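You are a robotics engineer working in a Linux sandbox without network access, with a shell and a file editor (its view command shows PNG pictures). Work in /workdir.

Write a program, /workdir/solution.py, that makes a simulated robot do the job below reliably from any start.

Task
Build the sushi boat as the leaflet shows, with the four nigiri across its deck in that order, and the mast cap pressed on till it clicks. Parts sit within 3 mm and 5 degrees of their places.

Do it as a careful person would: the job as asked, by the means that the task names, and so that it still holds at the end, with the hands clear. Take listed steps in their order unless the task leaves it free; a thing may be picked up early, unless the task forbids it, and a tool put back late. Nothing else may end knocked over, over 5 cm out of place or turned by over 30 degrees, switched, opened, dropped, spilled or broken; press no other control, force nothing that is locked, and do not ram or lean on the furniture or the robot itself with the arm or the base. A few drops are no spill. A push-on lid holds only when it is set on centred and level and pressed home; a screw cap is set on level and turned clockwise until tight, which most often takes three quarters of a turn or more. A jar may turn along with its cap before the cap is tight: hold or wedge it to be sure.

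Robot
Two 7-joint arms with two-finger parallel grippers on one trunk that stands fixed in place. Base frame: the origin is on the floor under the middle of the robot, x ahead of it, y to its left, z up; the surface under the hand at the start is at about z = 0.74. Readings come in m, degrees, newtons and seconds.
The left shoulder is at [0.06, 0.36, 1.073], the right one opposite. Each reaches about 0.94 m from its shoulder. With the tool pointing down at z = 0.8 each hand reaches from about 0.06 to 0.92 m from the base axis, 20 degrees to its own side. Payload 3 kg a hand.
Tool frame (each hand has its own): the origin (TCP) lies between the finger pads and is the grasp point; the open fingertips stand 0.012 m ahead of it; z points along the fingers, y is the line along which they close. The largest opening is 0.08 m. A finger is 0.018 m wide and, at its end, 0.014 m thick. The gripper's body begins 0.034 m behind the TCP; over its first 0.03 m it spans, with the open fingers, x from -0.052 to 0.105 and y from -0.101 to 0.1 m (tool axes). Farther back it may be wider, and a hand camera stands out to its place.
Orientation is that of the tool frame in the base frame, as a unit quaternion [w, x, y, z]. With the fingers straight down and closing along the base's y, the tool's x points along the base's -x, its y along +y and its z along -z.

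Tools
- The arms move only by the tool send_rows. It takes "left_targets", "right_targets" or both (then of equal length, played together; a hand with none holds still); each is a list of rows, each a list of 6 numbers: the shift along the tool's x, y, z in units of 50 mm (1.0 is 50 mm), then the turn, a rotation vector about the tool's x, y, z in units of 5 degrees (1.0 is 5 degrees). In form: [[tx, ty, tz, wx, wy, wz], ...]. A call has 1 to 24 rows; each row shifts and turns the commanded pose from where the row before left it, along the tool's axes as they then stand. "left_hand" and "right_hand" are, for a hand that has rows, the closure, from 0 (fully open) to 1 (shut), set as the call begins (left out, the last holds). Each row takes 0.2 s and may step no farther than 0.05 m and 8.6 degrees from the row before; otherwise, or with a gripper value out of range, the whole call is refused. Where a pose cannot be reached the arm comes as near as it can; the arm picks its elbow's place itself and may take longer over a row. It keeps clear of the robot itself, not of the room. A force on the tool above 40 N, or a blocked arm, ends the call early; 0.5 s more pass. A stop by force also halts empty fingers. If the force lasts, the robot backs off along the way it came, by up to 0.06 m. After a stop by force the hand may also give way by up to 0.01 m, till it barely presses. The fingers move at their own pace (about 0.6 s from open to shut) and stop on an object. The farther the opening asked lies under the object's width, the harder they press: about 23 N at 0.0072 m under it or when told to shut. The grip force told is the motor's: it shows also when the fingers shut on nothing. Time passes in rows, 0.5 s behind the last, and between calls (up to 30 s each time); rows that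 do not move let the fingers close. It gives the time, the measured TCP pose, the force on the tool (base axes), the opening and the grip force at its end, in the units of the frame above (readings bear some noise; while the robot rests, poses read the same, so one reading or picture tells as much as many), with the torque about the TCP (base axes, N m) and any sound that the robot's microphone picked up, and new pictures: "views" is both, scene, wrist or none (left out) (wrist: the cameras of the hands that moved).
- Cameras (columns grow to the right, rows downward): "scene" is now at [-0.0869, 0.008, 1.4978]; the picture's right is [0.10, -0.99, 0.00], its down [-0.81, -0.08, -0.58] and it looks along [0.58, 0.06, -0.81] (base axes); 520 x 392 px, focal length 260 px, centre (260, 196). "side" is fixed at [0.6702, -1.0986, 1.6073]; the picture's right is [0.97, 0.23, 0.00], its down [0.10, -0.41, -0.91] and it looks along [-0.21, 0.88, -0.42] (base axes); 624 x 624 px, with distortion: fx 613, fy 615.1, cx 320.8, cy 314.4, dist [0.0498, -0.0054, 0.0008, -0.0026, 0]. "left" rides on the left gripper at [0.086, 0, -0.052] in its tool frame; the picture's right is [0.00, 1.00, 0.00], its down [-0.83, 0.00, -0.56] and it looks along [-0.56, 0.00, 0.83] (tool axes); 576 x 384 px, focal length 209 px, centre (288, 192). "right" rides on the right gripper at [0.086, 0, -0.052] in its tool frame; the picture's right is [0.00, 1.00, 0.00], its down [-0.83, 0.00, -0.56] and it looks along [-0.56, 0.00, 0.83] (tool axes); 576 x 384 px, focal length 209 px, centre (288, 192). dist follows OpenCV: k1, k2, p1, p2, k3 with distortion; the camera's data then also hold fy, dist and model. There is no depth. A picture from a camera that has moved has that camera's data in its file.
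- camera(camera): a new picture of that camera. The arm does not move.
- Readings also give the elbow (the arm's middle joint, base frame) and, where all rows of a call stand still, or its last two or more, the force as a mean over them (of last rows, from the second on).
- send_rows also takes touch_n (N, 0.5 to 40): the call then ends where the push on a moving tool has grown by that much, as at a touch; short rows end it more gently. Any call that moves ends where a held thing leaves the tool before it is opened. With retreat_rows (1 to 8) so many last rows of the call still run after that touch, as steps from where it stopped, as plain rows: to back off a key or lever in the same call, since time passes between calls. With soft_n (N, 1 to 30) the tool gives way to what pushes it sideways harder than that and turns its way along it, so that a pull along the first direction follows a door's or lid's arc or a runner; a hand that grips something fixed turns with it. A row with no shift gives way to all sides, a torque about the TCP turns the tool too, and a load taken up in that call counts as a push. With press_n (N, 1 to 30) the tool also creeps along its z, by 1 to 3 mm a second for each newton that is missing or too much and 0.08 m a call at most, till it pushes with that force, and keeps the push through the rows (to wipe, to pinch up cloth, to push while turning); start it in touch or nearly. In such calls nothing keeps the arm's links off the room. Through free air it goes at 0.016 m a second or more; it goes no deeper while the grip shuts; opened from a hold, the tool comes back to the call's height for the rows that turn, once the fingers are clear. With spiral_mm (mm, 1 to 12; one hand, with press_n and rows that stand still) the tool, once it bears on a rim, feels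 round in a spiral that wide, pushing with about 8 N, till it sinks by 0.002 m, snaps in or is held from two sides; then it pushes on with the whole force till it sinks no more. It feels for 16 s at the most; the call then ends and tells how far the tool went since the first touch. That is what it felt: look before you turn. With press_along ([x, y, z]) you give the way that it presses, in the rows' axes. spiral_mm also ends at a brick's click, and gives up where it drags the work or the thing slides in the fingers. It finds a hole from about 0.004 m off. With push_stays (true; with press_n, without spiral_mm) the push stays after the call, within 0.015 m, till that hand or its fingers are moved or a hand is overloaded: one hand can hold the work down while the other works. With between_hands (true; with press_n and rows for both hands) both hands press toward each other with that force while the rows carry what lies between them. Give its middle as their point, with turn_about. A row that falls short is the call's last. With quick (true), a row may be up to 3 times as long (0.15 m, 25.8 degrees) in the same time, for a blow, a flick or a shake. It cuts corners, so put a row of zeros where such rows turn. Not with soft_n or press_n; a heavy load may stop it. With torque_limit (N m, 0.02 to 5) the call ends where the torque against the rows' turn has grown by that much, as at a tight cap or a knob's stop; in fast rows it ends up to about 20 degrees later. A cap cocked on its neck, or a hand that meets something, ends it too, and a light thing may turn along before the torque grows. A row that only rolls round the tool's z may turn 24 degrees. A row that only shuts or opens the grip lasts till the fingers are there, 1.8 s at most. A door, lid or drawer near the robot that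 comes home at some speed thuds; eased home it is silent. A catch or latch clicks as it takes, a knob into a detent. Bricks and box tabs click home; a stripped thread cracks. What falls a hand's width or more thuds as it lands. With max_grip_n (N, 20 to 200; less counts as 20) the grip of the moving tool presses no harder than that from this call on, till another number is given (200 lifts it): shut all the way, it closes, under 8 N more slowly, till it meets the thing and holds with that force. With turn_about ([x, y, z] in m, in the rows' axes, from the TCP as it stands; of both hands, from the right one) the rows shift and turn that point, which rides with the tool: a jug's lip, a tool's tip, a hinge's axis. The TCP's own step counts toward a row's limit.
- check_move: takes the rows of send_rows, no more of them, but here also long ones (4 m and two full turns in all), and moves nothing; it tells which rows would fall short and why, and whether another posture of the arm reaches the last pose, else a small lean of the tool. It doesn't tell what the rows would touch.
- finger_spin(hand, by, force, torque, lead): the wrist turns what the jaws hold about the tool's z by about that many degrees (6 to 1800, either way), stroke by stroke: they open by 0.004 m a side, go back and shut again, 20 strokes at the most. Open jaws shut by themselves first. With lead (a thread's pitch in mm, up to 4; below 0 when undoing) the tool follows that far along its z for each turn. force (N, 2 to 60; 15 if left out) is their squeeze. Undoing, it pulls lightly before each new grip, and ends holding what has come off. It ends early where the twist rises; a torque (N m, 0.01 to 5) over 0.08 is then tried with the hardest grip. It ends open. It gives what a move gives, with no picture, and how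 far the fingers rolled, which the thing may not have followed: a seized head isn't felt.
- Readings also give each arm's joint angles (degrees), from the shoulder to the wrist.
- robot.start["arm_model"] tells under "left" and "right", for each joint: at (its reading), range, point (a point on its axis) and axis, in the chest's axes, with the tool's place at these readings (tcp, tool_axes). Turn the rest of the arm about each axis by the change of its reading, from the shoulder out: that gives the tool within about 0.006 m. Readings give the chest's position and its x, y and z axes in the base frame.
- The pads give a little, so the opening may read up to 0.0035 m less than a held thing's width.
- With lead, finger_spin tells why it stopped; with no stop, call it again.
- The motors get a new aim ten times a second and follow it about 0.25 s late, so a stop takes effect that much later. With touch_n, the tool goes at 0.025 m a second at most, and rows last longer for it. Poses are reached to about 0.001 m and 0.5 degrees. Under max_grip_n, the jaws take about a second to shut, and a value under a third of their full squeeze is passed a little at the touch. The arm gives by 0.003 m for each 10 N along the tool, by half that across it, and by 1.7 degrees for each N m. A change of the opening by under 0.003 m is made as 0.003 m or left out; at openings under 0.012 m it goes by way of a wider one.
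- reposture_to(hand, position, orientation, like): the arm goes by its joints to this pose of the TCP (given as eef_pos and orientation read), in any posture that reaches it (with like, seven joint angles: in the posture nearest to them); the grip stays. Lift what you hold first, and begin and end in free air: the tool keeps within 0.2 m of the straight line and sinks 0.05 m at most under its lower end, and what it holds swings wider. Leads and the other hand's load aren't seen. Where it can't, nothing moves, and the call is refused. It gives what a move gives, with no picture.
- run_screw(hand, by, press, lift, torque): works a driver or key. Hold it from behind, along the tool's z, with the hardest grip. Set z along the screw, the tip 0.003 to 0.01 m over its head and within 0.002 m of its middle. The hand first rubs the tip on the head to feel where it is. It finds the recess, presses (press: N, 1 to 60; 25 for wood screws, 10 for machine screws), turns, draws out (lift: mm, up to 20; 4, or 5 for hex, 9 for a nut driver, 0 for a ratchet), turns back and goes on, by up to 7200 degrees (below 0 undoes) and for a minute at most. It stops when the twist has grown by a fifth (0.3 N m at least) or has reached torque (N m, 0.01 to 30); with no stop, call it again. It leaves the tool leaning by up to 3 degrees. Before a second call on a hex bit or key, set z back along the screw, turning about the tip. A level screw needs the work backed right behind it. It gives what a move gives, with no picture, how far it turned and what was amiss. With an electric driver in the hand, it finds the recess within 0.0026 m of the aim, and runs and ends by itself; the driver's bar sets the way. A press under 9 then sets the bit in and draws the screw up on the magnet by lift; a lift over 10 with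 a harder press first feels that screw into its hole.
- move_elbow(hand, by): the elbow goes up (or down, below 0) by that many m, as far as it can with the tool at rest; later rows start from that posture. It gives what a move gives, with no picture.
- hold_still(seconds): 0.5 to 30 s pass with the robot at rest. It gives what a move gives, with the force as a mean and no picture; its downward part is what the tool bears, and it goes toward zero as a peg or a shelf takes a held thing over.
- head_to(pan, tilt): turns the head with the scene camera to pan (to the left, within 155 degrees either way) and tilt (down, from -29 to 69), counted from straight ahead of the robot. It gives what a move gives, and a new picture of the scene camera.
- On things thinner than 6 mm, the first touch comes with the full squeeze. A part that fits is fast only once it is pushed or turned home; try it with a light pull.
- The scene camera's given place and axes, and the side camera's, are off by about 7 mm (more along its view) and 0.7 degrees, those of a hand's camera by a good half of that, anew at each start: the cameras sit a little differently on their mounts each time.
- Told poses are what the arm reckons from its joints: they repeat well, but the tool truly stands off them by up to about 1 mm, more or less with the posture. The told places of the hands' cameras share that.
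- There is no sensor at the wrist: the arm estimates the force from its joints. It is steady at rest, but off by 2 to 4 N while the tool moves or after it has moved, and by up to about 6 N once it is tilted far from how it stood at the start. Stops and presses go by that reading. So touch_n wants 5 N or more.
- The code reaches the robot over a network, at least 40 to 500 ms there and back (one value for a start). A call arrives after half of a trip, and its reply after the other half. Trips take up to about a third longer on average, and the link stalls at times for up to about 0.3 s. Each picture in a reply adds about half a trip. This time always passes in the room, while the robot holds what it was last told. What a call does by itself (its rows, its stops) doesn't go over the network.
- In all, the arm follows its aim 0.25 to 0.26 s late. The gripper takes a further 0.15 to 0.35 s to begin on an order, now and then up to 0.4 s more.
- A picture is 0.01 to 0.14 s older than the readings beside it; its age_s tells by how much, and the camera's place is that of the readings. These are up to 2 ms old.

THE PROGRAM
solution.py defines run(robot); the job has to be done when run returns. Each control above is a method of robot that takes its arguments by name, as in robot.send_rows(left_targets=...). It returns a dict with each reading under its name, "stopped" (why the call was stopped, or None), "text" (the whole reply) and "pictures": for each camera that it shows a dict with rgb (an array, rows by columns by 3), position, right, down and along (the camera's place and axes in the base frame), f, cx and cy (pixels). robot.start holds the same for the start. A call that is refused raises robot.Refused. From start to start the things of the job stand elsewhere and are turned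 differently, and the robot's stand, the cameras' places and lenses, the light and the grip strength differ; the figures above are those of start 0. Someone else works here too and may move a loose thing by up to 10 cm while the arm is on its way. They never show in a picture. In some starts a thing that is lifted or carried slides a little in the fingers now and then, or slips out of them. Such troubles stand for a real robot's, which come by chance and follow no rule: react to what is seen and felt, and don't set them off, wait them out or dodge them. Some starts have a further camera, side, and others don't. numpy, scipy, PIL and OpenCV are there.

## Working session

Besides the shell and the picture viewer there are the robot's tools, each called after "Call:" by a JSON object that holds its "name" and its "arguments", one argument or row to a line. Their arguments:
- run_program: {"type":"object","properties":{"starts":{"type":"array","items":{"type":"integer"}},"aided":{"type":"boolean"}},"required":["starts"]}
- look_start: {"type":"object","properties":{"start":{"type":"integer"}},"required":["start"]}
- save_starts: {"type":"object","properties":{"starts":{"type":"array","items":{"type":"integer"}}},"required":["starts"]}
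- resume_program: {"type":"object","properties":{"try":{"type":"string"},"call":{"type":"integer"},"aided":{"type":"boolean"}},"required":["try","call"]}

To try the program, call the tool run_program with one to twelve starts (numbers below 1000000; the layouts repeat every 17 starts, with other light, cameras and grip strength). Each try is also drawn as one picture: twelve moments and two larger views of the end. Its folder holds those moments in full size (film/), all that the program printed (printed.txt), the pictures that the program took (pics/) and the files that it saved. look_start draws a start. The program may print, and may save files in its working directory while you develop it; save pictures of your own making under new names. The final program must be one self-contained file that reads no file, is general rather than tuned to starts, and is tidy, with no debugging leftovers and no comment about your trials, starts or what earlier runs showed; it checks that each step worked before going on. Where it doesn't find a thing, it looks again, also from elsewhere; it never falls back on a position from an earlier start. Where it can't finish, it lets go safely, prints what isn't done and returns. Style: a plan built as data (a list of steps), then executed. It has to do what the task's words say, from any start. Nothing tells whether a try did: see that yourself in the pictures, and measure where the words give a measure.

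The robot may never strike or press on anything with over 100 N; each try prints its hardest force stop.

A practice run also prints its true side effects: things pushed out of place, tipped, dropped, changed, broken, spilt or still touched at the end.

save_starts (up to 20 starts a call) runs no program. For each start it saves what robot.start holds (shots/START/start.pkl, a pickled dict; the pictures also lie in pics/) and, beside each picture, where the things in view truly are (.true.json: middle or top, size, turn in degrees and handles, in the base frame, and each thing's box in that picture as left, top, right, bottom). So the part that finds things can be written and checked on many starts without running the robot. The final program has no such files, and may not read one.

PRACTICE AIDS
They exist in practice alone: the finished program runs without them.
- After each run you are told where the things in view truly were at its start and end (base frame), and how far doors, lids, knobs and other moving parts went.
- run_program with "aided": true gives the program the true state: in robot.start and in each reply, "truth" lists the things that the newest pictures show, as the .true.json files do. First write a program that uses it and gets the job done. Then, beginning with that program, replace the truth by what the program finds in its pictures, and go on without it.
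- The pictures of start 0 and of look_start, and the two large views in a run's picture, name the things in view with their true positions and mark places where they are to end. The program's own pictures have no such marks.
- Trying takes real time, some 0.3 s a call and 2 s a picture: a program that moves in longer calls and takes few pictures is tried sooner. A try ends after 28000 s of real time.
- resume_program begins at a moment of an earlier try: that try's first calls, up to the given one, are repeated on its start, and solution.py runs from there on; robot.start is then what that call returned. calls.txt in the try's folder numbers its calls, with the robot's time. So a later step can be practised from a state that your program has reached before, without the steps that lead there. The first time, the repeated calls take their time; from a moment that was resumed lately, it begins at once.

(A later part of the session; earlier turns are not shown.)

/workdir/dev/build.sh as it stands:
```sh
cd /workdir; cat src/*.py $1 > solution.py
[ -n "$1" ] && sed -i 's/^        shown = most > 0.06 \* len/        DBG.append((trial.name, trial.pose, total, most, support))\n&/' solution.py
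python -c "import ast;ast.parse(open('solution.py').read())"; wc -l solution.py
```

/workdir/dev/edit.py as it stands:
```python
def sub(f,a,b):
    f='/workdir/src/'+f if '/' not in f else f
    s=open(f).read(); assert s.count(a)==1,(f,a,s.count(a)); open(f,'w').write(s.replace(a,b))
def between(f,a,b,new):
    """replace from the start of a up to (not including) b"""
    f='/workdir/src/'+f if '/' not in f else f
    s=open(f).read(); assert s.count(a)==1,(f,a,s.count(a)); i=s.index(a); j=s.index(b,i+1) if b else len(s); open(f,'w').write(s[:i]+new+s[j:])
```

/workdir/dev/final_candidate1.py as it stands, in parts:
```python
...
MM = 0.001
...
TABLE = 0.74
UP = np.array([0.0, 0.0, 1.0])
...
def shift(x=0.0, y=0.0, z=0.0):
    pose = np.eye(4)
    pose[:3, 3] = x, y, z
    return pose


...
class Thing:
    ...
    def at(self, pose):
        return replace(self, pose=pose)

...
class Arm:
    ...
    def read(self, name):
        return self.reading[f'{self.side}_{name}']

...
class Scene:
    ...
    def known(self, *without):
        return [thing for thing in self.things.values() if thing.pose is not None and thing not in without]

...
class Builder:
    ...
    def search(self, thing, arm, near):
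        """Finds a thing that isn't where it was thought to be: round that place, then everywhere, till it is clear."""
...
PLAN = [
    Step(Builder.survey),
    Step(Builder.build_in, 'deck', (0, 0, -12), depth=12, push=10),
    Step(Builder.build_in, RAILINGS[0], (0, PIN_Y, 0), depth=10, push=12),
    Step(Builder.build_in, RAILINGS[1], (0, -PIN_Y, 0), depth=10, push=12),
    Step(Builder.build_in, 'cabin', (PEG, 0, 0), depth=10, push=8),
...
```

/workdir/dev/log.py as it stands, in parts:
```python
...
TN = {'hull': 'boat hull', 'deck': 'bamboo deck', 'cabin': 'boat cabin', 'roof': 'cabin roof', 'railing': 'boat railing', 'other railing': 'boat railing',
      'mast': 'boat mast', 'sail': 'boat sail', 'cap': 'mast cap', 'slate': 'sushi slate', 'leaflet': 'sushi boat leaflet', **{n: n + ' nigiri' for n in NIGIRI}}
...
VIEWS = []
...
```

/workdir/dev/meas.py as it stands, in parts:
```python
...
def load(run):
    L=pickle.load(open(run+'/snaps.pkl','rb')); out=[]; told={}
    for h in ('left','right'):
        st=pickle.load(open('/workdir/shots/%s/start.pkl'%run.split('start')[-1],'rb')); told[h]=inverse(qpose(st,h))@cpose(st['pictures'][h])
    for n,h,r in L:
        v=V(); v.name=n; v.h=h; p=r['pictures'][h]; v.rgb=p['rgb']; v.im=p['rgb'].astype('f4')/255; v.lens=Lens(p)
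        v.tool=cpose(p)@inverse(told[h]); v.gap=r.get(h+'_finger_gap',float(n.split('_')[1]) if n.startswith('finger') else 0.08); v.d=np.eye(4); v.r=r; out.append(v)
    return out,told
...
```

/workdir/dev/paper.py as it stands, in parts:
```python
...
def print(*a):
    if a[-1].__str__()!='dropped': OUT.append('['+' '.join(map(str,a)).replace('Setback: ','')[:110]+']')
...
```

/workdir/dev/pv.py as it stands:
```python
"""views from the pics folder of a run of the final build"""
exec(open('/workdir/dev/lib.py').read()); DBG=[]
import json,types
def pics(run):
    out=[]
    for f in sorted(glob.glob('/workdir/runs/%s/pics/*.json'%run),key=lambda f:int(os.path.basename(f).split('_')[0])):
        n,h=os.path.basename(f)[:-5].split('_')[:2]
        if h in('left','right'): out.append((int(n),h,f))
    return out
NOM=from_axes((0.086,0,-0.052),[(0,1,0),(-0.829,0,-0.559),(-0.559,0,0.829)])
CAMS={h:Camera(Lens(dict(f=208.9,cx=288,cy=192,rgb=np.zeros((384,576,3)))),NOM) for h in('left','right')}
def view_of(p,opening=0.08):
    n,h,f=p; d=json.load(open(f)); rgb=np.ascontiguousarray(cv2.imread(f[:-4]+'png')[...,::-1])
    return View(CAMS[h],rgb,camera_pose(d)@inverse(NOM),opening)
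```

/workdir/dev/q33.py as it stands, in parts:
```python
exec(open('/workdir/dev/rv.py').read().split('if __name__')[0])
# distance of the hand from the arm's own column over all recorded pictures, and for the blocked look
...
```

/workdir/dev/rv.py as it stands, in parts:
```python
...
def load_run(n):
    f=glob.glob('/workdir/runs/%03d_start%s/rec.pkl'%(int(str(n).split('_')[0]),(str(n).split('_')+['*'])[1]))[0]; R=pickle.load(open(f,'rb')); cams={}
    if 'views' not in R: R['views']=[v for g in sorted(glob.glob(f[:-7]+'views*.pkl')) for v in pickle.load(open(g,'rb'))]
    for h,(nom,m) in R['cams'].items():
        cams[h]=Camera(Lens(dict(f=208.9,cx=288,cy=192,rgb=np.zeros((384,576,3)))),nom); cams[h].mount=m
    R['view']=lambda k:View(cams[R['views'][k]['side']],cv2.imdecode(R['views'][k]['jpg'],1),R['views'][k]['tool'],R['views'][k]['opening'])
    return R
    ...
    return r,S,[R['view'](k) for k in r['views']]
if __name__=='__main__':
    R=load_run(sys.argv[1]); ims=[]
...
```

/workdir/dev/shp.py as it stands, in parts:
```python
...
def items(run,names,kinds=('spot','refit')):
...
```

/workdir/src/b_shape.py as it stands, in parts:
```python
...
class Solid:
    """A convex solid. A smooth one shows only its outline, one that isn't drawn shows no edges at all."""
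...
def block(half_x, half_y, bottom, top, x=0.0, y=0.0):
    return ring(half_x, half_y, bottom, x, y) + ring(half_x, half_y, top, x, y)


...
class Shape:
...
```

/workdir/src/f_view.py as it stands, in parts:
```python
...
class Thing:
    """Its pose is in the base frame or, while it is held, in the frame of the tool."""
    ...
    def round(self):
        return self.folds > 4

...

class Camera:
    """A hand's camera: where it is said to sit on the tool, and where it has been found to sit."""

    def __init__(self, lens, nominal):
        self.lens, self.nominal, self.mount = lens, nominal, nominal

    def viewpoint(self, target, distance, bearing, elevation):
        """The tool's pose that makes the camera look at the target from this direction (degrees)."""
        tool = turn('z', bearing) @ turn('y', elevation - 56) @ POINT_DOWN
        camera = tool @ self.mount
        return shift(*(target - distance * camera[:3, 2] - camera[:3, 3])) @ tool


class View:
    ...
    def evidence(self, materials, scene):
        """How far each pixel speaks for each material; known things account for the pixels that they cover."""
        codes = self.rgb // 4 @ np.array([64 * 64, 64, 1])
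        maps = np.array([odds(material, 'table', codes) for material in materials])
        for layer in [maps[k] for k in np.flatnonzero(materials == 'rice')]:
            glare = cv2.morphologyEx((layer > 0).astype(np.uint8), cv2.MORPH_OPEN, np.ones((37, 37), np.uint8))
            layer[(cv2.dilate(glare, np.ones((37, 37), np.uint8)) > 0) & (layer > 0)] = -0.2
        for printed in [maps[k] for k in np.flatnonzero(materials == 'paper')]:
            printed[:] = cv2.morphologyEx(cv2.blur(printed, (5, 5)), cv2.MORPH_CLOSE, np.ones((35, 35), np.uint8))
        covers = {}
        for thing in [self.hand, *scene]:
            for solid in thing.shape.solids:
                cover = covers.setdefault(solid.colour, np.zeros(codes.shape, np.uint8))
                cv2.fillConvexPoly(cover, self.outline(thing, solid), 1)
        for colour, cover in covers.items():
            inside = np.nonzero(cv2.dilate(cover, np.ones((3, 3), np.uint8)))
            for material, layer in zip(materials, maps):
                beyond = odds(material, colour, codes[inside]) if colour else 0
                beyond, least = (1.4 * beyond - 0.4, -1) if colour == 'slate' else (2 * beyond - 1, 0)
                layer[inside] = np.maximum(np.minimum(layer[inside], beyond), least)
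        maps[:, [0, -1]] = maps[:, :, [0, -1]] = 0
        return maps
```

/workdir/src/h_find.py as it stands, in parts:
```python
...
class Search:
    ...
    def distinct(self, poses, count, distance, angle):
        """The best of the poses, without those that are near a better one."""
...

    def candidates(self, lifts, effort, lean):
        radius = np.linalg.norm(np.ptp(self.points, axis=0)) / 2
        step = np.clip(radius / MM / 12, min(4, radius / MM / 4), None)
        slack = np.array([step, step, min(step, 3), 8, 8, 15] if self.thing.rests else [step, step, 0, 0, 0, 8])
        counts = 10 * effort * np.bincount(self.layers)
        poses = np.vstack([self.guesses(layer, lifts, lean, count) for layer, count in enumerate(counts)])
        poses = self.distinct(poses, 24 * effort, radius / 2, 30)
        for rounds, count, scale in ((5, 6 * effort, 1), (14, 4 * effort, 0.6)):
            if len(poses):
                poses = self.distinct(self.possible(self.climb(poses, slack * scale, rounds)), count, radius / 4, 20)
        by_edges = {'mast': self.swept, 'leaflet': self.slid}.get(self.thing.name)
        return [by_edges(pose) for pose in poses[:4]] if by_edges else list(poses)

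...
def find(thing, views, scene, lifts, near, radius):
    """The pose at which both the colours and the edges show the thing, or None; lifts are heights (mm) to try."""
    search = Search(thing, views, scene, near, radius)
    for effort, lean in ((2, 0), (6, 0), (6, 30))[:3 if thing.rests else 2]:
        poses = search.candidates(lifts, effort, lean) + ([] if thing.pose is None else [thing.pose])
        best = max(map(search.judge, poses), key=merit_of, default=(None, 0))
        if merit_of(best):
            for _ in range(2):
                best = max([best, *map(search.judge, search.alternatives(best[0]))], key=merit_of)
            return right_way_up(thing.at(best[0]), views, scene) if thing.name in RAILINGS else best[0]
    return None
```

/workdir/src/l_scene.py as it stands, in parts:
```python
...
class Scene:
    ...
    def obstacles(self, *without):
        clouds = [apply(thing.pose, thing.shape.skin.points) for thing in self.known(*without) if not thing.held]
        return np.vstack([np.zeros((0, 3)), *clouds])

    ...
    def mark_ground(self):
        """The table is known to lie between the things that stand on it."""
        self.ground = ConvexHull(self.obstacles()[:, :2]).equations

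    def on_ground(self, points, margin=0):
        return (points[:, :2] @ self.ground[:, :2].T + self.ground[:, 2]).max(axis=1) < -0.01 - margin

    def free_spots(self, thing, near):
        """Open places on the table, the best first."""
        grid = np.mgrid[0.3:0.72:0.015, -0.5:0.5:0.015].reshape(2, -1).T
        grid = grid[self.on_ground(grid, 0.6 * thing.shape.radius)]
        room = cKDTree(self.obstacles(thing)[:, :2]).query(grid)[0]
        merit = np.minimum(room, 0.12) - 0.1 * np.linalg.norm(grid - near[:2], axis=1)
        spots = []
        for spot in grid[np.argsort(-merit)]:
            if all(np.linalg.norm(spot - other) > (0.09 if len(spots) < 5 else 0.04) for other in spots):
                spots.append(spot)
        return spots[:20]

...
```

View /workdir/v/d.png

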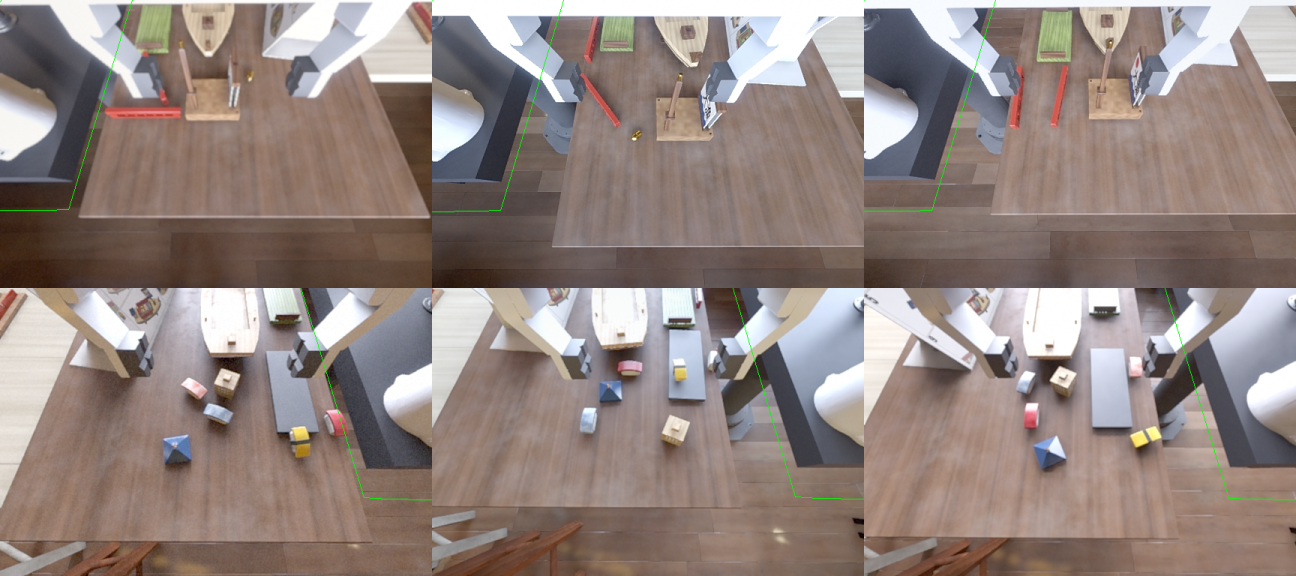

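```bash
cd /workdir && export OMP_NUM_THREADS=1 OPENBLAS_NUM_THREADS=1; cat > /tmp/e.py <<'E'
exec(open('dev/edit.py').read())
sub('h_find.py','''    def candidates(self, lifts, effort, lean):
''','''    def candidates(self, lifts, effort, lean, spacing):
        """The poses that suit the colours best; with a spacing (m), no two of them are nearer than that."""
''')
sub('h_find.py','''        poses = self.distinct(poses, 24 * effort, radius / 2, 30)
''','''        poses = self.distinct(poses, 24 * effort, *((spacing / 2, 60) if spacing else (radius / 2, 30)))
        apart_by = (spacing, 180) if spacing else (radius / 4, 20)
''')
sub('h_find.py',"count, radius / 4, 20)","count, *apart_by)")
sub('h_find.py','''    for effort, lean in ((2, 0), (6, 0), (6, 30))[:3 if thing.rests else 2]:
        poses = search.candidates(lifts, effort, lean) +''','''    stages = [(2, 0, 0), (6, 0, 0)] + [(6, 30, 0)] * bool(thing.rests) + [(6, 0, 0.08)] * (radius > 1)
    for stage in stages:
        poses = search.candidates(lifts, *stage) +''')
E
python /tmp/e.py; cat > dev/q41.py <<'E'
exec(open('/workdir/dev/pv.py').read())
P=pics('047_start170'); V=[view_of(p) for p in P]
poses,mounts=pickle.load(open('/tmp/s170.pkl','rb')); S=Scene()
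for n,p in poses.items(): S[n].pose=p
for h in mounts: CAMS[h].mount=mounts[h]
t=S['sail']
for n in (14,14,26,38):
    t0=time.time(); p=find(t,V[:n],S.known(t),[26],UP,np.inf); print(n,None if p is None else t.at(p).middle*1000,'%.0fs'%(time.time()-t0))
E
python dev/q41.py
```

```text
14 [ 559.38 -297.2   808.86] 22s
14 [ 559.36 -297.14  808.87] 22s
26 [ 559.25 -297.19  808.96] 24s
38 [ 559.44 -297.11  809.03] 33s
```

```bash
cd /workdir && export OMP_NUM_THREADS=1 OPENBLAS_NUM_THREADS=1; cat > /tmp/e.py <<'E'
exec(open('dev/edit.py').read())
sub('h_find.py','''        poses = self.distinct(poses, 24 * effort, *((spacing / 2, 60) if spacing else (radius / 2, 30)))
        apart_by = (spacing, 180) if spacing else (radius / 4, 20)
''','''        at_first, later = ((spacing / 2, 60), (spacing, 180)) if spacing else ((radius / 2, 30), (radius / 4, 20))
        poses = self.distinct(poses, 24 * effort, *at_first)
''')
sub('h_find.py',"count, *apart_by)","count, *later)")
sub('h_find.py','''    stages = [(2, 0, 0), (6, 0, 0)] + [(6, 30, 0)] * bool(thing.rests) + [(6, 0, 0.08)] * (radius > 1)
    for stage in stages:
        poses = search.candidates(lifts, *stage) + ([] if thing.pose is None else [thing.pose])
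''','''    leaning, spread_out = [(6, 30, 0)] if thing.rests else [], [(6, 0, 0.08)] if radius == np.inf else []
    for effort, lean, spacing in ((2, 0, 0), (6, 0, 0), *leaning, *spread_out):
        poses = search.candidates(lifts, effort, lean, spacing) + ([] if thing.pose is None else [thing.pose])
''')
sub('f_view.py','''class Camera:
''','''PEDESTAL = Thing('pedestal', Shape([Solid(block(165, 520, -40, 10))]), shift(z=TABLE))  # that bears the arms


class Camera:
''')
sub('f_view.py',"        for thing in [self.hand, *scene]:\n            for solid","        for thing in [self.hand, PEDESTAL, *scene]:\n            for solid")
between('l_scene.py','    def on_ground(self','        spots = []','''    def inland(self, points):
        """How far points are inside the ground that is known."""
        return -(points[:, :2] @ self.ground[:, :2].T + self.ground[:, 2]).max(axis=1)

    def on_ground(self, points, margin=0):
        return self.inland(points) > 0.01 + margin

    def free_spots(self, thing, near):
        """Open places on the table, the best first; what can roll is kept away from the edge."""
        grid = np.mgrid[0.3:0.72:0.015, -0.5:0.5:0.015].reshape(2, -1).T
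        grid = grid[self.on_ground(grid, 0.6 * thing.shape.radius)]
        room = cKDTree(self.obstacles(thing)[:, :2]).query(grid)[0]
        merit = np.minimum(room, 0.12) - 0.1 * np.linalg.norm(grid - near[:2], axis=1)
        merit += 0.5 * np.minimum(self.inland(grid), 0.14) * thing.round
''')
E
python /tmp/e.py; sed -n '/^class Shape/,/def edges/p' src/b_shape.py | head -30; cat > dev/q42.py <<'E'
exec(open('/workdir/dev/rv.py').read().split("if __name__")[0])
for d in sorted(glob.glob('runs/04[56]_start*')):
    R=pickle.load(open(d+'/rec.pkl','rb')); S=Scene(); S.things=K
    first=next(r for r in R['rec'] if r['name']=='deck' and all(p is not None for p,h in r['state'].values()))
    for n,(p,h) in first['state'].items(): S[n].pose,S[n].held=p,h
    S.mark_ground(); cap=S['cap'].pose
    for n,(p,h) in R['end'].items(): S[n].pose,S[n].held=p,h
    S['cap'].pose=cap; out=d[-8:]+' cap %s'%(cap[:2,3]*100).round()
    tree=cKDTree(S.obstacles(S['cap'])[:,:2])
    for folds in (4,72):
        t=replace(S['cap'],folds=folds); S.things=dict(K,cap=t); sp=np.array(S.free_spots(t,cap[:3,3])[:3]); S.things=K
        out+=' | '+' '.join('(%.0f,%.0f in%.0f r%.0f)'%(*p*100,i*100,r*100) for p,i,r in zip(sp,S.inland(sp),tree.query(sp)[0]))
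    print(out)
E
python dev/q42.py
```

```text
class Shape:
    def __init__(self, solids, lines=(), spacing=3.0):
        self.solids, self.lines, self.spacing = solids, lines, spacing * MM
        self.corners = np.vstack([solid.corners for solid in solids])
        self.low, self.high = self.corners.min(axis=0), self.corners.max(axis=0)
        self.middle = (self.low + self.high) / 2
        self.radius = np.linalg.norm(self.corners - self.middle, axis=1).max()
        self.planes = np.vstack([solid.planes for solid in solids])
        self.starts = np.cumsum([0] + [len(solid.planes) for solid in solids[:-1]])

    @cached_property
    def edges(self):
start119 cap [ 61. -22.] | (34,-20 in8 r12) (68,-26 in3 r10) (33,-29 in6 r12) | (36,-18 in10 r12) (60,-18 in13 r7) (58,36 in14 r12)
start123 cap [ 45. -41.] | (46,-38 in2 r11) (44,-17 in2 r12) (45,-29 in2 r10) | (48,-11 in7 r12) (46,-38 in2 r11) (45,-2 in5 r12)
start124 cap [ 51. -39.] | (44,-28 in4 r12) (46,-18 in11 r13) (38,-17 in2 r21) | (48,-20 in12 r12) (45,-11 in10 r11) (44,-29 in3 r12)
start125 cap [ 72. -11.] | (45,-23 in8 r12) (42,-12 in5 r12) (40,-4 in4 r13) | (62,31 in14 r12) (45,-23 in8 r12) (70,-20 in14 r6)
start127 cap [ 46. -13.] | (44,-12 in4 r12) (42,-4 in4 r12) (40,5 in4 r14) | (44,-11 in4 r12) (45,20 in10 r11) (42,-2 in5 r12)
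start129 cap [34. -4.] | (34,-4 in3 r15) (33,-12 in2 r19) (36,5 in5 r12) | (40,-12 in10 r12) (38,-4 in6 r12) (36,5 in5 r12)
start131 cap [62. -3.] | (33,-11 in5 r12) (30,-2 in3 r13) (34,-20 in6 r12) | (57,37 in12 r12) (66,28 in11 r11) (60,-18 in16 r7)
start132 cap [ 34. -10.] | (36,-11 in3 r12) (33,3 in2 r13) (69,-29 in4 r11) | (36,-11 in3 r12) (34,-2 in3 r12) (34,8 in5 r11)
start137 cap [ 66. -38.] | (39,-22 in3 r12) (38,-12 in3 r13) (36,-4 in3 r12) | (68,-20 in14 r7) (40,-18 in5 r12) (68,-11 in21 r6)
start138 cap [ 77. -24.] | (45,-18 in8 r12) (42,-28 in5 r13) (42,-10 in5 r13) | (70,-18 in14 r7) (46,-18 in10 r11) (44,-28 in7 r12)
start139 cap [ 71. -15.] | (40,-8 in8 r12) (38,-17 in5 r13) (70,-11 in7 r9) | (42,-6 in9 r12) (57,46 in14 r13) (70,-10 in9 r9)
start143 cap [ 57. -21.] | (42,-16 in6 r13) (39,-6 in4 r13) (39,3 in5 r13) | (44,-16 in7 r11) (68,-18 in13 r8) (40,-6 in6 r12)
start145 cap [62.  3.] | (60,32 in10 r13) (32,1 in5 r12) (32,-10 in5 r12) | (60,31 in11 r12) (51,29 in14 r10) (62,-22 in13 r8)
start147 cap [ 47. -45.] | (33,-28 in2 r13) (36,-18 in6 r13) (34,-10 in6 r13) | (38,-22 in7 r12) (36,-12 in7 r12) (34,-4 in7 r13)
start150 cap [ 48. -26.] | (44,-23 in7 r12) (42,-32 in5 r13) (48,-14 in12 r14) | (50,-14 in13 r12) (48,-5 in12 r12) (44,-23 in7 r12)
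start151 cap [ 68. -46.] | (42,-30 in2 r13) (45,-22 in7 r13) (42,-12 in5 r13) | (46,-22 in9 r12) (63,29 in14 r12) (44,-12 in7 r11)
```

```bash
cd /workdir && export OMP_NUM_THREADS=1 OPENBLAS_NUM_THREADS=1; sed -i 's/merit += 0.5 \* np.minimum(self.inland(grid), 0.14)/merit += 0.35 * np.minimum(self.inland(grid), 0.1)/' src/l_scene.py; python dev/q42.py | cut -d'|' -f1,3; sed -i "s/^exec(open('\/workdir\/dev\/rv.py').*/&\nimport gc/" dev/t9.py; (timeout 560 python dev/t9.py 45_119 45_123 45_124 45_125 45_127 45_129 45_131 45_132 41_100 41_101 > /tmp/a.txt &  timeout 560 python dev/t9.py 46_137 46_138 46_139 46_143 46_145 46_147 46_150 46_151 41_68 41_102 > /tmp/b.txt; wait); cat /tmp/a.txt /tmp/b.txt | cut -c1-200
```

```text
start119 cap [ 61. -22.] | (36,-18 in10 r12) (33,-28 in6 r12) (32,-10 in5 r13)
start123 cap [ 45. -41.] | (46,-38 in2 r11) (48,-11 in7 r12) (45,-2 in5 r12)
start124 cap [ 51. -39.] | (46,-22 in10 r13) (45,-12 in10 r12) (44,-30 in2 r12)
start125 cap [ 72. -11.] | (45,-23 in8 r12) (66,31 in12 r12) (42,-12 in5 r12)
start127 cap [ 46. -13.] | (44,-11 in4 r12) (42,-2 in5 r12) (44,16 in8 r12)
start129 cap [34. -4.] | (40,-12 in10 r12) (38,-4 in6 r12) (36,5 in5 r12)
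start131 cap [62. -3.] | (68,29 in9 r13) (60,37 in11 r13) (36,-18 in8 r12)
start132 cap [ 34. -10.] | (36,-11 in3 r12) (34,-2 in3 r12) (33,7 in3 r13)
start137 cap [ 66. -38.] | (40,-18 in5 r12) (70,-24 in9 r8) (38,-10 in4 r12)
start138 cap [ 77. -24.] | (45,-18 in8 r12) (44,-28 in7 r12) (42,-10 in5 r13)
start139 cap [ 71. -15.] | (42,-6 in9 r12) (70,-11 in7 r9) (38,-18 in5 r13)
start143 cap [ 57. -21.] | (42,-14 in6 r12) (40,-5 in6 r12) (39,4 in5 r13)
start145 cap [62.  3.] | (58,32 in10 r13) (34,-22 in7 r12) (32,1 in5 r12)
start147 cap [ 47. -45.] | (38,-22 in7 r12) (36,-12 in7 r12) (34,-4 in7 r13)
start150 cap [ 48. -26.] | (46,-17 in10 r12) (48,-8 in12 r12) (44,-26 in7 r12)
start151 cap [ 68. -46.] | (46,-22 in9 r12) (44,-30 in3 r12) (44,-12 in7 r11)
45_119 50s
45_123 53s
45_124 49s
45_125 51s
45_127 47s
45_129 45s
45_131 43s
45_132 49s
41_100 41s
41_101 37s
peak MB 896
46_137 46s
46_138 52s
46_139 49s
46_143 48s
46_145 49s
46_147 43s
46_150 39s
46_151 43s
41_68 46s
41_102 38s
peak MB 1050
```

```bash
cd /workdir && cat > dev/so2.py <<'E'


# ---- survey only (development)
_survey = Builder.survey
def _sv(b, step):
    try:
        _survey(b, step)
    finally:
        T = {}
        for v in VIEWS:
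            for t in v['truth'] or []: T[t['name'], tuple(np.round(t['centre'], 2)) if 'rail' in t['name'] else 0] = t
        out = ''
        for name, th in b.scene.things.items():
            c = [t for t in T.values() if t['name'] == TN.get(name)]
            if th.pose is None or not c: continue
            d = min(np.linalg.norm((th.middle - t['centre'])[:2]) / MM for t in c)
            if d > (3 if name != 'leaflet' else 8): out += ' %s %.0f' % (name, d)
        print('OFF:', out or 'none')
PLAN[0].action = _sv
del PLAN[1:]
Builder.let_go = lambda b: None
E
cat dev/log.py dev/so2.py > /tmp/ld.py; bash dev/build.sh /tmp/ld.py
```

```text
2461 solution.py
```

Call:
{"name": "run_program", "arguments": {
  "starts": [170,187,204,221,200,201,202,203],
  "aided": true
}}

```text
start 170: the program ran to its end; ended at 83 s after 40 calls; force stops 0; side effects: none; picture: runs/048_start170/film.png
truly, at the start (base frame, m): boat hull middle [0.5, 0.017, 0.782], turned -89.0 degrees; bamboo deck middle [0.332, -0.029, 0.754], turned 92.0 degrees; boat cabin middle [0.508, 0.307, 0.763], turned -22.0 degrees; cabin roof middle [0.614, 0.463, 0.756], turned -170.0 degrees; boat railing middle [0.362, -0.233, 0.752], turned 115.0 degrees; boat railing middle [0.353, -0.342, 0.752], turned -180.0 degrees; boat mast middle [0.475, -0.335, 0.834], turned -90.0 degrees; boat sail middle [0.56, -0.297, 0.809], turned -90.0 degrees; tuna nigiri middle [0.271, 0.404, 0.753], turned -174.0 degrees; omelette nigiri middle [0.36, 0.448, 0.759], turned -171.0 degrees; prawn nigiri middle [0.584, 0.318, 0.753], turned -128.0 degrees; mackerel nigiri middle [0.528, 0.384, 0.753], turned -113.0 degrees; mast cap middle [0.613, -0.232, 0.749], turned 76.0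 degrees; sushi slate middle [0.354, 0.309, 0.746], turned -90.0 degrees; sushi boat leaflet middle [0.786, 0.045, 0.873], turned -100.0 degrees
truly, at the end (base frame, m): boat hull middle [0.5, 0.017, 0.782], turned -89.0 degrees; bamboo deck middle [0.332, -0.029, 0.754], turned 92.0 degrees; boat cabin middle [0.508, 0.307, 0.763], turned -22.0 degrees; cabin roof middle [0.614, 0.463, 0.756], turned -170.0 degrees; boat railing middle [0.362, -0.233, 0.752], turned 115.0 degrees; boat railing middle [0.353, -0.342, 0.752], turned -180.0 degrees; boat mast middle [0.475, -0.335, 0.834], turned -90.0 degrees; boat sail middle [0.56, -0.297, 0.809], turned -90.0 degrees; tuna nigiri middle [0.271, 0.404, 0.753], turned -174.0 degrees; omelette nigiri middle [0.36, 0.448, 0.759], turned -171.0 degrees; prawn nigiri middle [0.584, 0.318, 0.753], turned -128.0 degrees; mackerel nigiri middle [0.528, 0.384, 0.753], turned -113.0 degrees; mast cap middle [0.613, -0.232, 0.749], turned 76.0 degrees; sushi slate middle [0.354, 0.309, 0.746], turned -90.0 degrees; sushi boat leaflet middle [0.786, 0.045, 0.873], turned -100.0 degrees
83 OFF: none
cpu 64 s, 14 pictures

start 187: the program ran to its end; ended at 65 s after 39 calls; force stops 0; side effects: none; picture: runs/048_start187/film.png
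truly, at the start (base frame, m): boat hull middle [0.5, 0.017, 0.782], turned -89.0 degrees; bamboo deck middle [0.332, -0.029, 0.754], turned 92.0 degrees; boat cabin middle [0.508, 0.307, 0.763], turned -22.0 degrees; cabin roof middle [0.614, 0.463, 0.756], turned -170.0 degrees; boat railing middle [0.362, -0.233, 0.752], turned 115.0 degrees; boat railing middle [0.353, -0.342, 0.752], turned -180.0 degrees; boat mast middle [0.475, -0.335, 0.834], turned -90.0 degrees; boat sail middle [0.56, -0.297, 0.809], turned -90.0 degrees; tuna nigiri middle [0.271, 0.404, 0.753], turned -174.0 degrees; omelette nigiri middle [0.36, 0.448, 0.759], turned -171.0 degrees; prawn nigiri middle [0.584, 0.318, 0.753], turned -128.0 degrees; mackerel nigiri middle [0.528, 0.384, 0.753], turned -113.0 degrees; mast cap middle [0.613, -0.232, 0.749], turned 76.0 degrees; sushi slate middle [0.354, 0.309, 0.746], turned -90.0 degrees; sushi boat leaflet middle [0.786, 0.045, 0.873], turned -100.0 degrees
truly, at the end (base frame, m): boat hull middle [0.5, 0.017, 0.782], turned -89.0 degrees; bamboo deck middle [0.332, -0.029, 0.754], turned 92.0 degrees; boat cabin middle [0.508, 0.307, 0.763], turned -22.0 degrees; cabin roof middle [0.614, 0.463, 0.756], turned -170.0 degrees; boat railing middle [0.362, -0.233, 0.752], turned 115.0 degrees; boat railing middle [0.353, -0.342, 0.752], turned -180.0 degrees; boat mast middle [0.475, -0.335, 0.834], turned -90.0 degrees; boat sail middle [0.56, -0.297, 0.809], turned -90.0 degrees; tuna nigiri middle [0.271, 0.404, 0.753], turned -174.0 degrees; omelette nigiri middle [0.36, 0.448, 0.759], turned -171.0 degrees; prawn nigiri middle [0.584, 0.318, 0.753], turned -128.0 degrees; mackerel nigiri middle [0.528, 0.384, 0.753], turned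 -113.0 degrees; mast cap middle [0.613, -0.232, 0.749], turned 76.0 degrees; sushi slate middle [0.354, 0.309, 0.746], turned -90.0 degrees; sushi boat leaflet middle [0.786, 0.045, 0.873], turned -100.0 degrees
65 OFF: none
cpu 65 s, 14 pictures

start 204: the program ran to its end; ended at 68 s after 40 calls; force stops 0; side effects: none; picture: runs/048_start204/film.png
truly, at the start (base frame, m): boat hull middle [0.5, 0.017, 0.782], turned -89.0 degrees; bamboo deck middle [0.332, -0.029, 0.754], turned 92.0 degrees; boat cabin middle [0.508, 0.307, 0.763], turned -22.0 degrees; cabin roof middle [0.614, 0.463, 0.756], turned -170.0 degrees; boat railing middle [0.362, -0.233, 0.752], turned 115.0 degrees; boat railing middle [0.353, -0.342, 0.752], turned -180.0 degrees; boat mast middle [0.475, -0.335, 0.834], turned -90.0 degrees; boat sail middle [0.56, -0.297, 0.809], turned -90.0 degrees; tuna nigiri middle [0.271, 0.404, 0.753], turned -174.0 degrees; omelette nigiri middle [0.36, 0.448, 0.759], turned -171.0 degrees; prawn nigiri middle [0.584, 0.318, 0.753], turned -128.0 degrees; mackerel nigiri middle [0.528, 0.384, 0.753], turned -113.0 degrees; mast cap middle [0.613, -0.232, 0.749], turned 76.0 degrees; sushi boat leaflet middle [0.786, 0.045, 0.873], turned -100.0 degrees; sushi slate middle [0.354, 0.309, 0.746], turned -90.0 degrees
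truly, at the end (base frame, m): boat hull middle [0.5, 0.017, 0.782], turned -89.0 degrees; bamboo deck middle [0.332, -0.029, 0.754], turned 92.0 degrees; boat cabin middle [0.508, 0.307, 0.763], turned -22.0 degrees; cabin roof middle [0.614, 0.463, 0.756], turned -170.0 degrees; boat railing middle [0.362, -0.233, 0.752], turned 115.0 degrees; boat railing middle [0.353, -0.342, 0.752], turned -180.0 degrees; boat mast middle [0.475, -0.335, 0.834], turned -90.0 degrees; boat sail middle [0.56, -0.297, 0.809], turned -90.0 degrees; tuna nigiri middle [0.271, 0.404, 0.753], turned -174.0 degrees; omelette nigiri middle [0.36, 0.448, 0.759], turned -171.0 degrees; prawn nigiri middle [0.584, 0.318, 0.753], turned -128.0 degrees; mackerel nigiri middle [0.528, 0.384, 0.753], turned -113.0 degrees; mast cap middle [0.613, -0.232, 0.749], turned 76.0 degrees; sushi slate middle [0.354, 0.309, 0.746], turned -90.0 degrees; sushi boat leaflet middle [0.786, 0.045, 0.873], turned -100.0 degrees
68 OFF: none
cpu 60 s, 14 pictures

start 221: the program ran to its end; ended at 79 s after 39 calls; force stops 0; side effects: none; picture: runs/048_start221/film.png
truly, at the start (base frame, m): boat hull middle [0.5, 0.017, 0.782], turned -89.0 degrees; bamboo deck middle [0.332, -0.029, 0.754], turned 92.0 degrees; boat cabin middle [0.508, 0.307, 0.763], turned -22.0 degrees; cabin roof middle [0.614, 0.463, 0.756], turned -170.0 degrees; boat railing middle [0.362, -0.233, 0.752], turned 115.0 degrees; boat railing middle [0.353, -0.342, 0.752], turned -180.0 degrees; boat mast middle [0.475, -0.335, 0.834], turned -90.0 degrees; boat sail middle [0.56, -0.297, 0.809], turned -90.0 degrees; tuna nigiri middle [0.271, 0.404, 0.753], turned -174.0 degrees; omelette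 nigiri middle [0.36, 0.448, 0.759], turned -171.0 degrees; prawn nigiri middle [0.584, 0.318, 0.753], turned -128.0 degrees; mackerel nigiri middle [0.528, 0.384, 0.753], turned -113.0 degrees; mast cap middle [0.613, -0.232, 0.749], turned 76.0 degrees; sushi slate middle [0.354, 0.309, 0.746], turned -90.0 degrees; sushi boat leaflet middle [0.786, 0.045, 0.873], turned -100.0 degrees
truly, at the end (base frame, m): boat hull middle [0.5, 0.017, 0.782], turned -89.0 degrees; bamboo deck middle [0.332, -0.029, 0.754], turned 92.0 degrees; boat cabin middle [0.508, 0.307, 0.763], turned -22.0 degrees; cabin roof middle [0.614, 0.463, 0.756], turned -170.0 degrees; boat railing middle [0.362, -0.233, 0.752], turned 115.0 degrees; boat railing middle [0.353, -0.342, 0.752], turned -180.0 degrees; boat mast middle [0.475, -0.335, 0.834], turned -90.0 degrees; boat sail middle [0.56, -0.297, 0.809], turned -90.0 degrees; tuna nigiri middle [0.271, 0.404, 0.753], turned -174.0 degrees; omelette nigiri middle [0.36, 0.448, 0.759], turned -171.0 degrees; prawn nigiri middle [0.584, 0.318, 0.753], turned -128.0 degrees; mackerel nigiri middle [0.528, 0.384, 0.753], turned -113.0 degrees; mast cap middle [0.613, -0.232, 0.749], turned 76.0 degrees; sushi slate middle [0.354, 0.309, 0.746], turned -90.0 degrees; sushi boat leaflet middle [0.786, 0.045, 0.873], turned -100.0 degrees
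78 OFF: none
cpu 64 s, 14 pictures

start 200: the program ran to its end; ended at 66 s after 39 calls; force stops 0; side effects: none; picture: runs/048_start200/film.png
truly, at the start (base frame, m): boat hull middle [0.531, 0.057, 0.782], turned -94.0 degrees; bamboo deck middle [0.351, 0.06, 0.754], turned -79.0 degrees; boat cabin middle [0.449, 0.476, 0.763], turned 77.0 degrees; cabin roof middle [0.658, 0.438, 0.756], turned -173.0 degrees; boat railing middle [0.635, -0.357, 0.752], turned 28.0 degrees; boat railing middle [0.388, -0.263, 0.752], turned 110.0 degrees; boat mast middle [0.475, -0.285, 0.834], turned -90.0 degrees; boat sail middle [0.56, -0.247, 0.809], turned -90.0 degrees; tuna nigiri middle [0.431, 0.332, 0.753], turned -43.0 degrees; prawn nigiri middle [0.607, 0.346, 0.753], turned -40.0 degrees; mackerel nigiri middle [0.354, 0.501, 0.753], turned 17.0 degrees; sushi slate middle [0.351, 0.321, 0.746], turned -92.0 degrees; sushi boat leaflet middle [0.788, 0.026, 0.873], turned -95.0 degrees
truly, at the end (base frame, m): boat hull middle [0.531, 0.057, 0.782], turned -94.0 degrees; bamboo deck middle [0.351, 0.06, 0.754], turned -79.0 degrees; boat cabin middle [0.449, 0.476, 0.763], turned 77.0 degrees; cabin roof middle [0.658, 0.438, 0.756], turned -173.0 degrees; boat railing middle [0.635, -0.357, 0.752], turned 28.0 degrees; boat railing middle [0.388, -0.263, 0.752], turned 110.0 degrees; boat mast middle [0.475, -0.285, 0.834], turned -90.0 degrees; boat sail middle [0.56, -0.247, 0.809], turned -90.0 degrees; tuna nigiri middle [0.431, 0.332, 0.753], turned -43.0 degrees; omelette nigiri middle [0.283, 0.282, 0.753], turned -178.0 degrees; prawn nigiri middle [0.607, 0.346, 0.753], turned -40.0 degrees; mackerel nigiri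 middle [0.354, 0.501, 0.753], turned 17.0 degrees; mast cap middle [0.341, -0.109, 0.749], turned 92.0 degrees; sushi slate middle [0.351, 0.321, 0.746], turned -92.0 degrees; sushi boat leaflet middle [0.788, 0.026, 0.873], turned -95.0 degrees
65 OFF: none
cpu 66 s, 14 pictures

start 201: the program ran to its end; ended at 71 s after 40 calls; force stops 0; side effects: none; picture: runs/048_start201/film.png
truly, at the start (base frame, m): boat hull middle [0.667, 0.007, 0.782], turned -89.0 degrees; bamboo deck middle [0.468, 0.025, 0.754], turned 98.0 degrees; boat cabin middle [0.742, 0.344, 0.763], turned -46.0 degrees; cabin roof middle [0.652, 0.448, 0.756], turned -102.0 degrees; boat railing middle [0.409, -0.261, 0.752], turned -114.0 degrees; boat railing middle [0.502, -0.382, 0.752], turned 80.0 degrees; boat mast middle [0.575, -0.335, 0.834], turned -90.0 degrees; boat sail middle [0.66, -0.297, 0.809], turned -90.0 degrees; tuna nigiri middle [0.386, 0.439, 0.753], turned -159.0 degrees; omelette nigiri middle [0.381, 0.333, 0.753], turned -150.0 degrees; prawn nigiri middle [0.538, 0.299, 0.753], turned 23.0 degrees; mackerel nigiri middle [0.462, 0.434, 0.76], turned -165.0 degrees; mast cap middle [0.494, -0.25, 0.749], turned -146.0 degrees; sushi slate middle [0.46, 0.3, 0.746], turned -90.0 degrees; sushi boat leaflet middle [0.893, -0.033, 0.873], turned -82.0 degrees
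truly, at the end (base frame, m): boat hull middle [0.667, 0.007, 0.782], turned -89.0 degrees; bamboo deck middle [0.468, 0.025, 0.754], turned 98.0 degrees; boat cabin middle [0.742, 0.344, 0.763], turned -46.0 degrees; cabin roof middle [0.652, 0.448, 0.756], turned -102.0 degrees; boat railing middle [0.409, -0.261, 0.752], turned -114.0 degrees; boat railing middle [0.502, -0.382, 0.752], turned 80.0 degrees; boat mast middle [0.575, -0.335, 0.834], turned -90.0 degrees; boat sail middle [0.66, -0.297, 0.809], turned -90.0 degrees; tuna nigiri middle [0.386, 0.439, 0.753], turned -159.0 degrees; omelette nigiri middle [0.381, 0.333, 0.753], turned -150.0 degrees; prawn nigiri middle [0.538, 0.299, 0.753], turned 23.0 degrees; mackerel nigiri middle [0.462, 0.434, 0.76], turned -165.0 degrees; mast cap middle [0.494, -0.25, 0.749], turned -146.0 degrees; sushi slate middle [0.46, 0.3, 0.746], turned -90.0 degrees; sushi boat leaflet middle [0.893, -0.033, 0.873], turned -82.0 degrees
71 OFF: none
cpu 85 s, 14 pictures

start 202: the program ran to its end; ended at 80 s after 40 calls; force stops 0; side effects: none; picture: runs/048_start202/film.png
truly, at the start (base frame, m): boat hull middle [0.618, -0.05, 0.782], turned -86.0 degrees; bamboo deck middle [0.443, 0.008, 0.754], turned -78.0 degrees; boat cabin middle [0.582, 0.47, 0.763], turned 164.0 degrees; cabin roof middle [0.68, 0.405, 0.756], turned 6.0 degrees; boat railing middle [0.401, -0.282, 0.752], turned -76.0 degrees; boat railing middle [0.476, -0.291, 0.752], turned -101.0 degrees; boat mast middle [0.575, -0.385, 0.834], turned -90.0 degrees; boat sail middle [0.66, -0.347, 0.809], turned -90.0 degrees; tuna nigiri middle [0.557, 0.231, 0.753], turned -87.0 degrees; omelette nigiri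 middle [0.428, 0.392, 0.753], turned 126.0 degrees; prawn nigiri middle [0.379, 0.298, 0.753], turned -143.0 degrees; mackerel nigiri middle [0.422, 0.167, 0.765], turned 70.0 degrees; mast cap middle [0.667, -0.458, 0.749], turned -3.0 degrees; sushi slate middle [0.46, 0.25, 0.746], turned -90.0 degrees; sushi boat leaflet middle [0.861, -0.1, 0.873], turned -81.0 degrees
truly, at the end (base frame, m): boat hull middle [0.618, -0.05, 0.782], turned -86.0 degrees; bamboo deck middle [0.443, 0.008, 0.754], turned -78.0 degrees; boat cabin middle [0.582, 0.47, 0.763], turned 164.0 degrees; cabin roof middle [0.68, 0.405, 0.756], turned 6.0 degrees; boat railing middle [0.401, -0.282, 0.752], turned -76.0 degrees; boat railing middle [0.476, -0.291, 0.752], turned -101.0 degrees; boat mast middle [0.575, -0.385, 0.834], turned -90.0 degrees; boat sail middle [0.66, -0.347, 0.809], turned -90.0 degrees; tuna nigiri middle [0.557, 0.231, 0.753], turned -87.0 degrees; omelette nigiri middle [0.428, 0.392, 0.753], turned 126.0 degrees; prawn nigiri middle [0.379, 0.298, 0.753], turned -143.0 degrees; mackerel nigiri middle [0.422, 0.167, 0.765], turned 70.0 degrees; mast cap middle [0.667, -0.458, 0.749], turned -3.0 degrees; sushi boat leaflet middle [0.861, -0.1, 0.873], turned -81.0 degrees; sushi slate middle [0.46, 0.25, 0.746], turned -90.0 degrees
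79 OFF: none
cpu 63 s, 14 pictures

start 203: the program ran to its end; ended at 76 s after 40 calls; force stops 0; side effects: none; picture: runs/048_start203/film.png
truly, at the start (base frame, m): boat hull middle [0.66, 0.058, 0.782], turned -91.0 degrees; bamboo deck middle [0.507, 0.054, 0.754], turned -93.0 degrees; boat cabin middle [0.645, 0.353, 0.763], turned -103.0 degrees; cabin roof middle [0.656, 0.501, 0.756], turned 88.0 degrees; boat railing middle [0.78, -0.374, 0.752], turned -145.0 degrees; boat railing middle [0.455, -0.21, 0.752], turned 108.0 degrees; boat mast middle [0.625, -0.285, 0.834], turned -90.0 degrees; boat sail middle [0.71, -0.247, 0.809], turned -90.0 degrees; tuna nigiri middle [0.523, 0.423, 0.765], turned 35.0 degrees; omelette nigiri middle [0.781, 0.236, 0.753], turned 4.0 degrees; prawn nigiri middle [0.433, 0.315, 0.753], turned -14.0 degrees; mackerel nigiri middle [0.732, 0.394, 0.753], turned 81.0 degrees; mast cap middle [0.55, -0.321, 0.749], turned -48.0 degrees; sushi slate middle [0.516, 0.405, 0.746], turned -91.0 degrees
truly, at the end (base frame, m): boat hull middle [0.66, 0.058, 0.782], turned -91.0 degrees; bamboo deck middle [0.507, 0.054, 0.754], turned -93.0 degrees; boat cabin middle [0.645, 0.353, 0.763], turned -103.0 degrees; cabin roof middle [0.656, 0.501, 0.756], turned 88.0 degrees; boat railing middle [0.78, -0.374, 0.752], turned -145.0 degrees; boat railing middle [0.455, -0.21, 0.752], turned 108.0 degrees; boat mast middle [0.625, -0.285, 0.834], turned -90.0 degrees; boat sail middle [0.71, -0.247, 0.809], turned -90.0 degrees; tuna nigiri middle [0.523, 0.423, 0.765], turned 35.0 degrees; omelette nigiri middle [0.781, 0.236, 0.753], turned 4.0 degrees; prawn nigiri middle [0.433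, 0.315, 0.753], turned -14.0 degrees; mackerel nigiri middle [0.732, 0.394, 0.753], turned 81.0 degrees; mast cap middle [0.55, -0.321, 0.749], turned -48.0 degrees; sushi slate middle [0.516, 0.405, 0.746], turned -91.0 degrees
75 OFF: none
cpu 62 s, 14 pictures
```

```bash
cd /workdir && bash dev/build.sh && awk 'length>120{print FILENAME":"FNR}' solution.py; python dev/unused.py; md5sum solution.py && cp solution.py dev/final_candidate2.py
```

```text
2299 solution.py
unused ['__getitem__', '__init__', '__str__', 'run']
survey {'step'}
undefined set()
35055ac3b697f56f83c45bc7db2c1b47  solution.py
```

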